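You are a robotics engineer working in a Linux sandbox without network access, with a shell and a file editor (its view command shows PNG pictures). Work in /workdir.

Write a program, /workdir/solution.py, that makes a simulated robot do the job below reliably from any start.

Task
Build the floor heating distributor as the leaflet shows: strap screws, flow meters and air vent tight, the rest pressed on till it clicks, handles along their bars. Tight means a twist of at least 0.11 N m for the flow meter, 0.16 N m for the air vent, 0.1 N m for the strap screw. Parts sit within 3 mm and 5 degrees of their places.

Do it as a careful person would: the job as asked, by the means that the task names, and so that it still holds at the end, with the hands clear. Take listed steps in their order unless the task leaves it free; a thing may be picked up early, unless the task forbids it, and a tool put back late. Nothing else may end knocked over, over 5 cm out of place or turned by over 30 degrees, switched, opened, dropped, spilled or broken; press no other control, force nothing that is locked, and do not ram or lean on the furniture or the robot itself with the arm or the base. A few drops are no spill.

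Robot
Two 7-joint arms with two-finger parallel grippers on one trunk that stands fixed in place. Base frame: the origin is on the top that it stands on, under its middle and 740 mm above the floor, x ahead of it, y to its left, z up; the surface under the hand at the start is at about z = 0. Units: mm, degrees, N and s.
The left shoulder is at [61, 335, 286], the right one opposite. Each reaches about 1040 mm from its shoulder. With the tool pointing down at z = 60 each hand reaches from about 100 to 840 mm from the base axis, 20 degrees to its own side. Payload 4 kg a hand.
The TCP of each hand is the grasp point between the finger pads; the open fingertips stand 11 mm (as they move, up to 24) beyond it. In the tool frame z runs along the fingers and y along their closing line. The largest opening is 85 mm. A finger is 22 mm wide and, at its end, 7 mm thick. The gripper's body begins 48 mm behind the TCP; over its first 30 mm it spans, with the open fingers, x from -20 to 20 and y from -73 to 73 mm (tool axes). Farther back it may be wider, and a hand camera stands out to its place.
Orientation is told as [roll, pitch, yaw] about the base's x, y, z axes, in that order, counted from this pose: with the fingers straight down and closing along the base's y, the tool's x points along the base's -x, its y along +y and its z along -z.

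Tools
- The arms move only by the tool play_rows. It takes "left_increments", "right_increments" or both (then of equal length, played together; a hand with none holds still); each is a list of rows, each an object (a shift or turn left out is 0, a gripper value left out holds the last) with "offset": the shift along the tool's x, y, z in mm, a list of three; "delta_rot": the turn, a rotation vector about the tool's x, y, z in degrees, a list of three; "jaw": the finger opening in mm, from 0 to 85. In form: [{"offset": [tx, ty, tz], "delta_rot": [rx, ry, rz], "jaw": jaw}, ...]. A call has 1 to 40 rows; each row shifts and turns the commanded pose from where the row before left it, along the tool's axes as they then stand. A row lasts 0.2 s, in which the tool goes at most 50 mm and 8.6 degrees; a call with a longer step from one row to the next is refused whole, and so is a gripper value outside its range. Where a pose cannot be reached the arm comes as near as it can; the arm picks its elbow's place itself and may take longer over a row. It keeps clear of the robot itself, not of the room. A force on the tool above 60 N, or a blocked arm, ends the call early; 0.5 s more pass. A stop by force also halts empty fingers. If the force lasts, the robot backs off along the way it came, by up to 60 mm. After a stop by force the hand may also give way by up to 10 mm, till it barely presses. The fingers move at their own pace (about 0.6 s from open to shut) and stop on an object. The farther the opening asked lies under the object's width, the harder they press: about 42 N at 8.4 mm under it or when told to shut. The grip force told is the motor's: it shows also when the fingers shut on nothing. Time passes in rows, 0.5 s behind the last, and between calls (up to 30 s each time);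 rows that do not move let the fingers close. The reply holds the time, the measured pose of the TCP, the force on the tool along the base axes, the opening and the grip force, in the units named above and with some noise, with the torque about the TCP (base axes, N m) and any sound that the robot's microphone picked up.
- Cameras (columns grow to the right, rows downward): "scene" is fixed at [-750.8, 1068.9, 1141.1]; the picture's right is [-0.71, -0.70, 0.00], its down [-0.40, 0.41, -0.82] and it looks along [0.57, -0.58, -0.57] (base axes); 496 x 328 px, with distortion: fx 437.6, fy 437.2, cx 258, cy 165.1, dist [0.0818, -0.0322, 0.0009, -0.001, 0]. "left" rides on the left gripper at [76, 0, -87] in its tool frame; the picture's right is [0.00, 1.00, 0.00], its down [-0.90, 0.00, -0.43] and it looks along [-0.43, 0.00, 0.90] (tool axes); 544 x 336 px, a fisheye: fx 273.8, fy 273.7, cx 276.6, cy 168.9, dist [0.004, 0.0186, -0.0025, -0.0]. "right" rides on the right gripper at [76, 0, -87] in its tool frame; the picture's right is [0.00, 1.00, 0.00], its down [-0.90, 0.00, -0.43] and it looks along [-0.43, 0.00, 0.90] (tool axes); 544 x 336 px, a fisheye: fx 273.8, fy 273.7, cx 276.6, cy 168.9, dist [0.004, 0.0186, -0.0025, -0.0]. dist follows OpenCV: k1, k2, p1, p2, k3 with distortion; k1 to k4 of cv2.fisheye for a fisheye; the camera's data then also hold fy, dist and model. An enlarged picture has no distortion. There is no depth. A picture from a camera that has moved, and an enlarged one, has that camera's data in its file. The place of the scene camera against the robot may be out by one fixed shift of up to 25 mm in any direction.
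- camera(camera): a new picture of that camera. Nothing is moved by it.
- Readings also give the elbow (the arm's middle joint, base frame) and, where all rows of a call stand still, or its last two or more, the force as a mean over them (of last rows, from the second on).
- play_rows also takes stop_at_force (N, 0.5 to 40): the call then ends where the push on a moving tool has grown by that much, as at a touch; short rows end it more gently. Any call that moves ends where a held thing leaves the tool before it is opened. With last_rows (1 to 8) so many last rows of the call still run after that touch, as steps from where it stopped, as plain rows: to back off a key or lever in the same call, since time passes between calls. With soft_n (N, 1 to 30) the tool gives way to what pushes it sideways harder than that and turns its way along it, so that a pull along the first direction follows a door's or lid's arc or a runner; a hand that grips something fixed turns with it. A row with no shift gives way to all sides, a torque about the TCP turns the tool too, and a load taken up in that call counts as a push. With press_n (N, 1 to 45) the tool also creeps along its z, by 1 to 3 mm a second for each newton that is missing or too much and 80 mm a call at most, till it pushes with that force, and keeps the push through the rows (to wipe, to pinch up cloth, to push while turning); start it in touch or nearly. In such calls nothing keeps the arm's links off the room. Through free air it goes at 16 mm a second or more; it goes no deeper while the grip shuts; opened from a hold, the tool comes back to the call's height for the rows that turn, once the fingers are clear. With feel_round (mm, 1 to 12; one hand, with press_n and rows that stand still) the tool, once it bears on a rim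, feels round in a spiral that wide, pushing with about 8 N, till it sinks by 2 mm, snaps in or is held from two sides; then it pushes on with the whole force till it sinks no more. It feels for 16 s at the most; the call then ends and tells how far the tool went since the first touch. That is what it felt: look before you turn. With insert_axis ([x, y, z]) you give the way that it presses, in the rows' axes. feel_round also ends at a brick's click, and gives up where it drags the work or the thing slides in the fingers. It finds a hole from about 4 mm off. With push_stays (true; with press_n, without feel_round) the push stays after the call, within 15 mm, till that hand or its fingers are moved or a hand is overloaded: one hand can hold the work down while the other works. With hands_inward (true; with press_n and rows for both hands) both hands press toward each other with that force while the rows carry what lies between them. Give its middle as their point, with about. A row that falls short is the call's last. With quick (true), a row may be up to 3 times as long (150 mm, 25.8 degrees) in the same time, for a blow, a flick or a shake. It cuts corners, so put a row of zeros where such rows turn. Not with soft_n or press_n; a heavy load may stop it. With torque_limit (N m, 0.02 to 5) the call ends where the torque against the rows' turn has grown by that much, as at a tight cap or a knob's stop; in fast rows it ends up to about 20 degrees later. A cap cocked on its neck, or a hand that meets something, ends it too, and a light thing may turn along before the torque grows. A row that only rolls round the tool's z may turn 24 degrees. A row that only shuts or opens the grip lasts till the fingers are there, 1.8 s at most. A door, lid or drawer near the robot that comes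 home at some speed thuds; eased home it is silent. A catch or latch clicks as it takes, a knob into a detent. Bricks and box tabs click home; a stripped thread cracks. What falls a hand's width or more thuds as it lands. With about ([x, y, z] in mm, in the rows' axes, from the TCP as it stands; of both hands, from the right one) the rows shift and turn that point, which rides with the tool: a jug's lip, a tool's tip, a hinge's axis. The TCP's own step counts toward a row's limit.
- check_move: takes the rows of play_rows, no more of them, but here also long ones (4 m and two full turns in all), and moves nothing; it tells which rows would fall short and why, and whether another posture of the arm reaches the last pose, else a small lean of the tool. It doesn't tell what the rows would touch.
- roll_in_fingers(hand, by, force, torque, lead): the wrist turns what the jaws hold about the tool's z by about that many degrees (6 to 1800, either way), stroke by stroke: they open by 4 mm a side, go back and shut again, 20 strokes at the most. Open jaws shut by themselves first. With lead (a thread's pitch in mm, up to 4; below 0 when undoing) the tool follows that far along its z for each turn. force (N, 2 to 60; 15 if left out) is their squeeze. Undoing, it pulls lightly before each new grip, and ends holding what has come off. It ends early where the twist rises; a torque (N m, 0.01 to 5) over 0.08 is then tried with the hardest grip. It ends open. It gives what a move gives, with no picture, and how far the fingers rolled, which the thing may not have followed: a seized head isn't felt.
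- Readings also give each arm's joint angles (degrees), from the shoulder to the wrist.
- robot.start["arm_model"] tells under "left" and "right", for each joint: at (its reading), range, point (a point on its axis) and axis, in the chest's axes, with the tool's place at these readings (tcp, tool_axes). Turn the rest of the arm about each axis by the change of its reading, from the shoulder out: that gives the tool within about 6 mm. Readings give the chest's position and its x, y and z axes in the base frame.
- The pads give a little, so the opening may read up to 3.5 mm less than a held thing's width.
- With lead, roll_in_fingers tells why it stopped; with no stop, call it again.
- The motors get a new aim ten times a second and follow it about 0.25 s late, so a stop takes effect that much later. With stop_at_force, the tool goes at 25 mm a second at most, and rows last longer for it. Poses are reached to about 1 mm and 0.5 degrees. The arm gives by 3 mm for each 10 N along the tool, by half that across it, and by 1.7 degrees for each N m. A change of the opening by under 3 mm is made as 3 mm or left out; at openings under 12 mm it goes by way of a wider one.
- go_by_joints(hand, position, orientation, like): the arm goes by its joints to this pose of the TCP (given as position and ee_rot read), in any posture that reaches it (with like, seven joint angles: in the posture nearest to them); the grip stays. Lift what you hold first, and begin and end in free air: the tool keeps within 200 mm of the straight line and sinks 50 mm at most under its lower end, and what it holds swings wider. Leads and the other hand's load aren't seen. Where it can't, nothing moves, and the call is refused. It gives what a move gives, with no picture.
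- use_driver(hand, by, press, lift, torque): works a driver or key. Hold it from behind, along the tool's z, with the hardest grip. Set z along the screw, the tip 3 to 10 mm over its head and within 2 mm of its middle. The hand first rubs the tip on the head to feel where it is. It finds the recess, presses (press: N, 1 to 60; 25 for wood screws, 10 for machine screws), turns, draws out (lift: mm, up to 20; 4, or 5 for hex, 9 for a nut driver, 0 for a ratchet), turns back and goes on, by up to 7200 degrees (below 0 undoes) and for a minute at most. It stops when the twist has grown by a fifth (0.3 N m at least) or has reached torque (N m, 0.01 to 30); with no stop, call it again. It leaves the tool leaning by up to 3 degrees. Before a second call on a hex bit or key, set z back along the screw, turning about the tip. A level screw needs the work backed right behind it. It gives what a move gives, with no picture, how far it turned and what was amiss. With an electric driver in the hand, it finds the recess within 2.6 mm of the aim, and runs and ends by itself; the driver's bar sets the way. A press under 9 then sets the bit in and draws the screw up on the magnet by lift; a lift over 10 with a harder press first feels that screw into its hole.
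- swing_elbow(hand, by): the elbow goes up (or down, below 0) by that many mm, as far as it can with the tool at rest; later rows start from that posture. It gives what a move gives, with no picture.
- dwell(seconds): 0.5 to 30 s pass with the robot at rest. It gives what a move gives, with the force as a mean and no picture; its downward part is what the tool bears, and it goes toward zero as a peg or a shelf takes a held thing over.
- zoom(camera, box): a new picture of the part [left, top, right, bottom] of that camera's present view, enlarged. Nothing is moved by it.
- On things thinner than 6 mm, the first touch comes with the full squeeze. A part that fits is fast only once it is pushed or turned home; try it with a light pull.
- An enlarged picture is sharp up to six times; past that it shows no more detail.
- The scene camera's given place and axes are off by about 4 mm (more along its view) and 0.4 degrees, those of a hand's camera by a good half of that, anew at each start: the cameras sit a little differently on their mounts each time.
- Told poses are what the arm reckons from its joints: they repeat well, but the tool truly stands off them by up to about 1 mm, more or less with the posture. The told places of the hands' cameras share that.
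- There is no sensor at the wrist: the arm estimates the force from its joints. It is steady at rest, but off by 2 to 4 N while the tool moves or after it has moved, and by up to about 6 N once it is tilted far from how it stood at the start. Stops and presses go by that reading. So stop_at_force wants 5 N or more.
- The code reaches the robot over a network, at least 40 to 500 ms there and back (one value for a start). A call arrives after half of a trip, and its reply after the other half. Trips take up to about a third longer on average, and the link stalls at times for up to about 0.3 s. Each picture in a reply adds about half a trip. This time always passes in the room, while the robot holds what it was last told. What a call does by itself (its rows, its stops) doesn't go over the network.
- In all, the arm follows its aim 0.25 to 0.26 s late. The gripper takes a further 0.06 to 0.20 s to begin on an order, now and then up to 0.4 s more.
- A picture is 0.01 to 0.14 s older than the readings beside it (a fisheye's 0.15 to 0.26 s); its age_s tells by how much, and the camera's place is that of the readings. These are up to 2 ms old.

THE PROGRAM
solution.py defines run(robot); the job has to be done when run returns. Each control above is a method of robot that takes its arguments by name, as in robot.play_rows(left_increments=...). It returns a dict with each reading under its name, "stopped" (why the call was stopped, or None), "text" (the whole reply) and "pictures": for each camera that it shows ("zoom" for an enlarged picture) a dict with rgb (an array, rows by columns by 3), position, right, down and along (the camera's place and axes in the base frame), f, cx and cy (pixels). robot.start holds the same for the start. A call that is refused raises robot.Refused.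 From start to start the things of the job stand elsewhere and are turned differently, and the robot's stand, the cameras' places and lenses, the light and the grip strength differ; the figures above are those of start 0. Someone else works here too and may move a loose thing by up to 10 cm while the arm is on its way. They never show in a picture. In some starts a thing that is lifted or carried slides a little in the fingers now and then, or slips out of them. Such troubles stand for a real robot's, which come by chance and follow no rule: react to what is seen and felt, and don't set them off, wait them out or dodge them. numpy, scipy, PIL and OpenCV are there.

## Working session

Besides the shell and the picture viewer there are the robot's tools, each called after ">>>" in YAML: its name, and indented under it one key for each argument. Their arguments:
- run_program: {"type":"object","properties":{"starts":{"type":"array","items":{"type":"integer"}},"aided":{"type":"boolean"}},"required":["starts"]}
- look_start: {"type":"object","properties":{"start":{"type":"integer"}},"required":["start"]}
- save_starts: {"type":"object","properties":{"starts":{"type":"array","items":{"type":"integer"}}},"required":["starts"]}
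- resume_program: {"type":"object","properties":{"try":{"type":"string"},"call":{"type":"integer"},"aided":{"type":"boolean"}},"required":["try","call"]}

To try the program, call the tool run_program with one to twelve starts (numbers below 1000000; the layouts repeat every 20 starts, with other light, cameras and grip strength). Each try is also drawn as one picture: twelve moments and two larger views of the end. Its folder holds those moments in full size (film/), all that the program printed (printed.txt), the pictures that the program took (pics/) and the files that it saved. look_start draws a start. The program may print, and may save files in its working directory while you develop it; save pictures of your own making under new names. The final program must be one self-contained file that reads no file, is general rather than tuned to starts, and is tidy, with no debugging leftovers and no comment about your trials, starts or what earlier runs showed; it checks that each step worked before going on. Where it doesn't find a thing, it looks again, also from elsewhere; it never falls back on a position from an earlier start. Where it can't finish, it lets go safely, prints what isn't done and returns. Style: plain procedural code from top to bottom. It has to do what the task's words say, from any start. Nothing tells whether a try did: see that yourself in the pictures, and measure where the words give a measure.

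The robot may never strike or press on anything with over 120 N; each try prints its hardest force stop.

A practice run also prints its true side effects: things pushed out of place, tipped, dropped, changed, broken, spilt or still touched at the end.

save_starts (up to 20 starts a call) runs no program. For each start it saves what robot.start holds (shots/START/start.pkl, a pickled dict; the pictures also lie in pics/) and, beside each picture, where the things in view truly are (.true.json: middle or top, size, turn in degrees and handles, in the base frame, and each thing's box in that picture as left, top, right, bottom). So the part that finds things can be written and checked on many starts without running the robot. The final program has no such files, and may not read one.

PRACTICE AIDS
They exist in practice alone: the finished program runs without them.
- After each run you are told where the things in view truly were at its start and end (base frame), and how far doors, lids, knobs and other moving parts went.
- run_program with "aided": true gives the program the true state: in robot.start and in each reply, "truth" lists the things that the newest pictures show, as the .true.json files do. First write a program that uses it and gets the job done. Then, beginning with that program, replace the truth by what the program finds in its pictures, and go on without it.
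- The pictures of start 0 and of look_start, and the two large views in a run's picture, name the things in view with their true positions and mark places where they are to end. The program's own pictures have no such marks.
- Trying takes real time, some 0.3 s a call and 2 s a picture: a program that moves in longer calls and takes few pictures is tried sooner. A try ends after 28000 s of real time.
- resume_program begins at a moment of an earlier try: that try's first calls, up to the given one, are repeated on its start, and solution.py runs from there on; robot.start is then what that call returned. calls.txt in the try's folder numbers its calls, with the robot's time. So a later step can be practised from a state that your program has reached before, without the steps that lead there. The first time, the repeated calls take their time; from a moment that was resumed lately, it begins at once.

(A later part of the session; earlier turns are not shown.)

View /workdir/tmp/v.png

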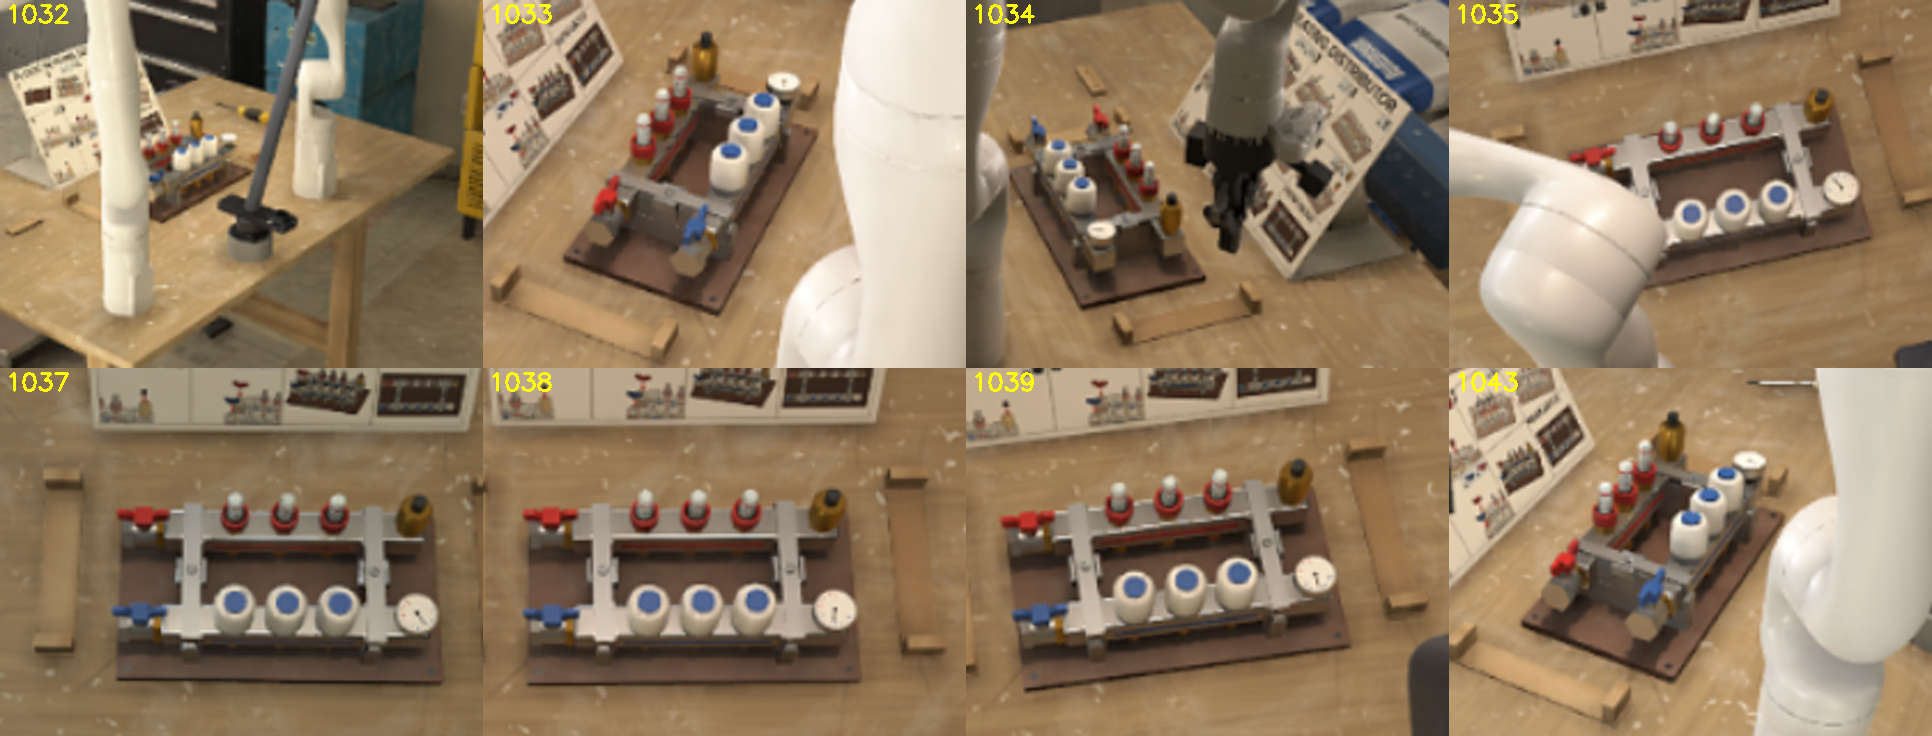

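```bash
cd /workdir && md5sum solution.py && wc -l solution.py && python3 -m py_compile solution.py && echo compiled && grep -nE "open\(|pickle|imwrite|imread|np\.load|np\.save|truth" solution.py | head; ls -d */ | head -30; find . -path '*05[34]*' -name 'solution.py' -exec md5sum {} + | sort | awk '{print $1}' | uniq -c
```

```text
c21ecf924670c8a258556f5fa9f8d4d9  solution.py
2260 solution.py
compiled
__pycache__/
old/
pics/
runs/
shots/
src/
start0/
tmp/
     20 c21ecf924670c8a258556f5fa9f8d4d9
```

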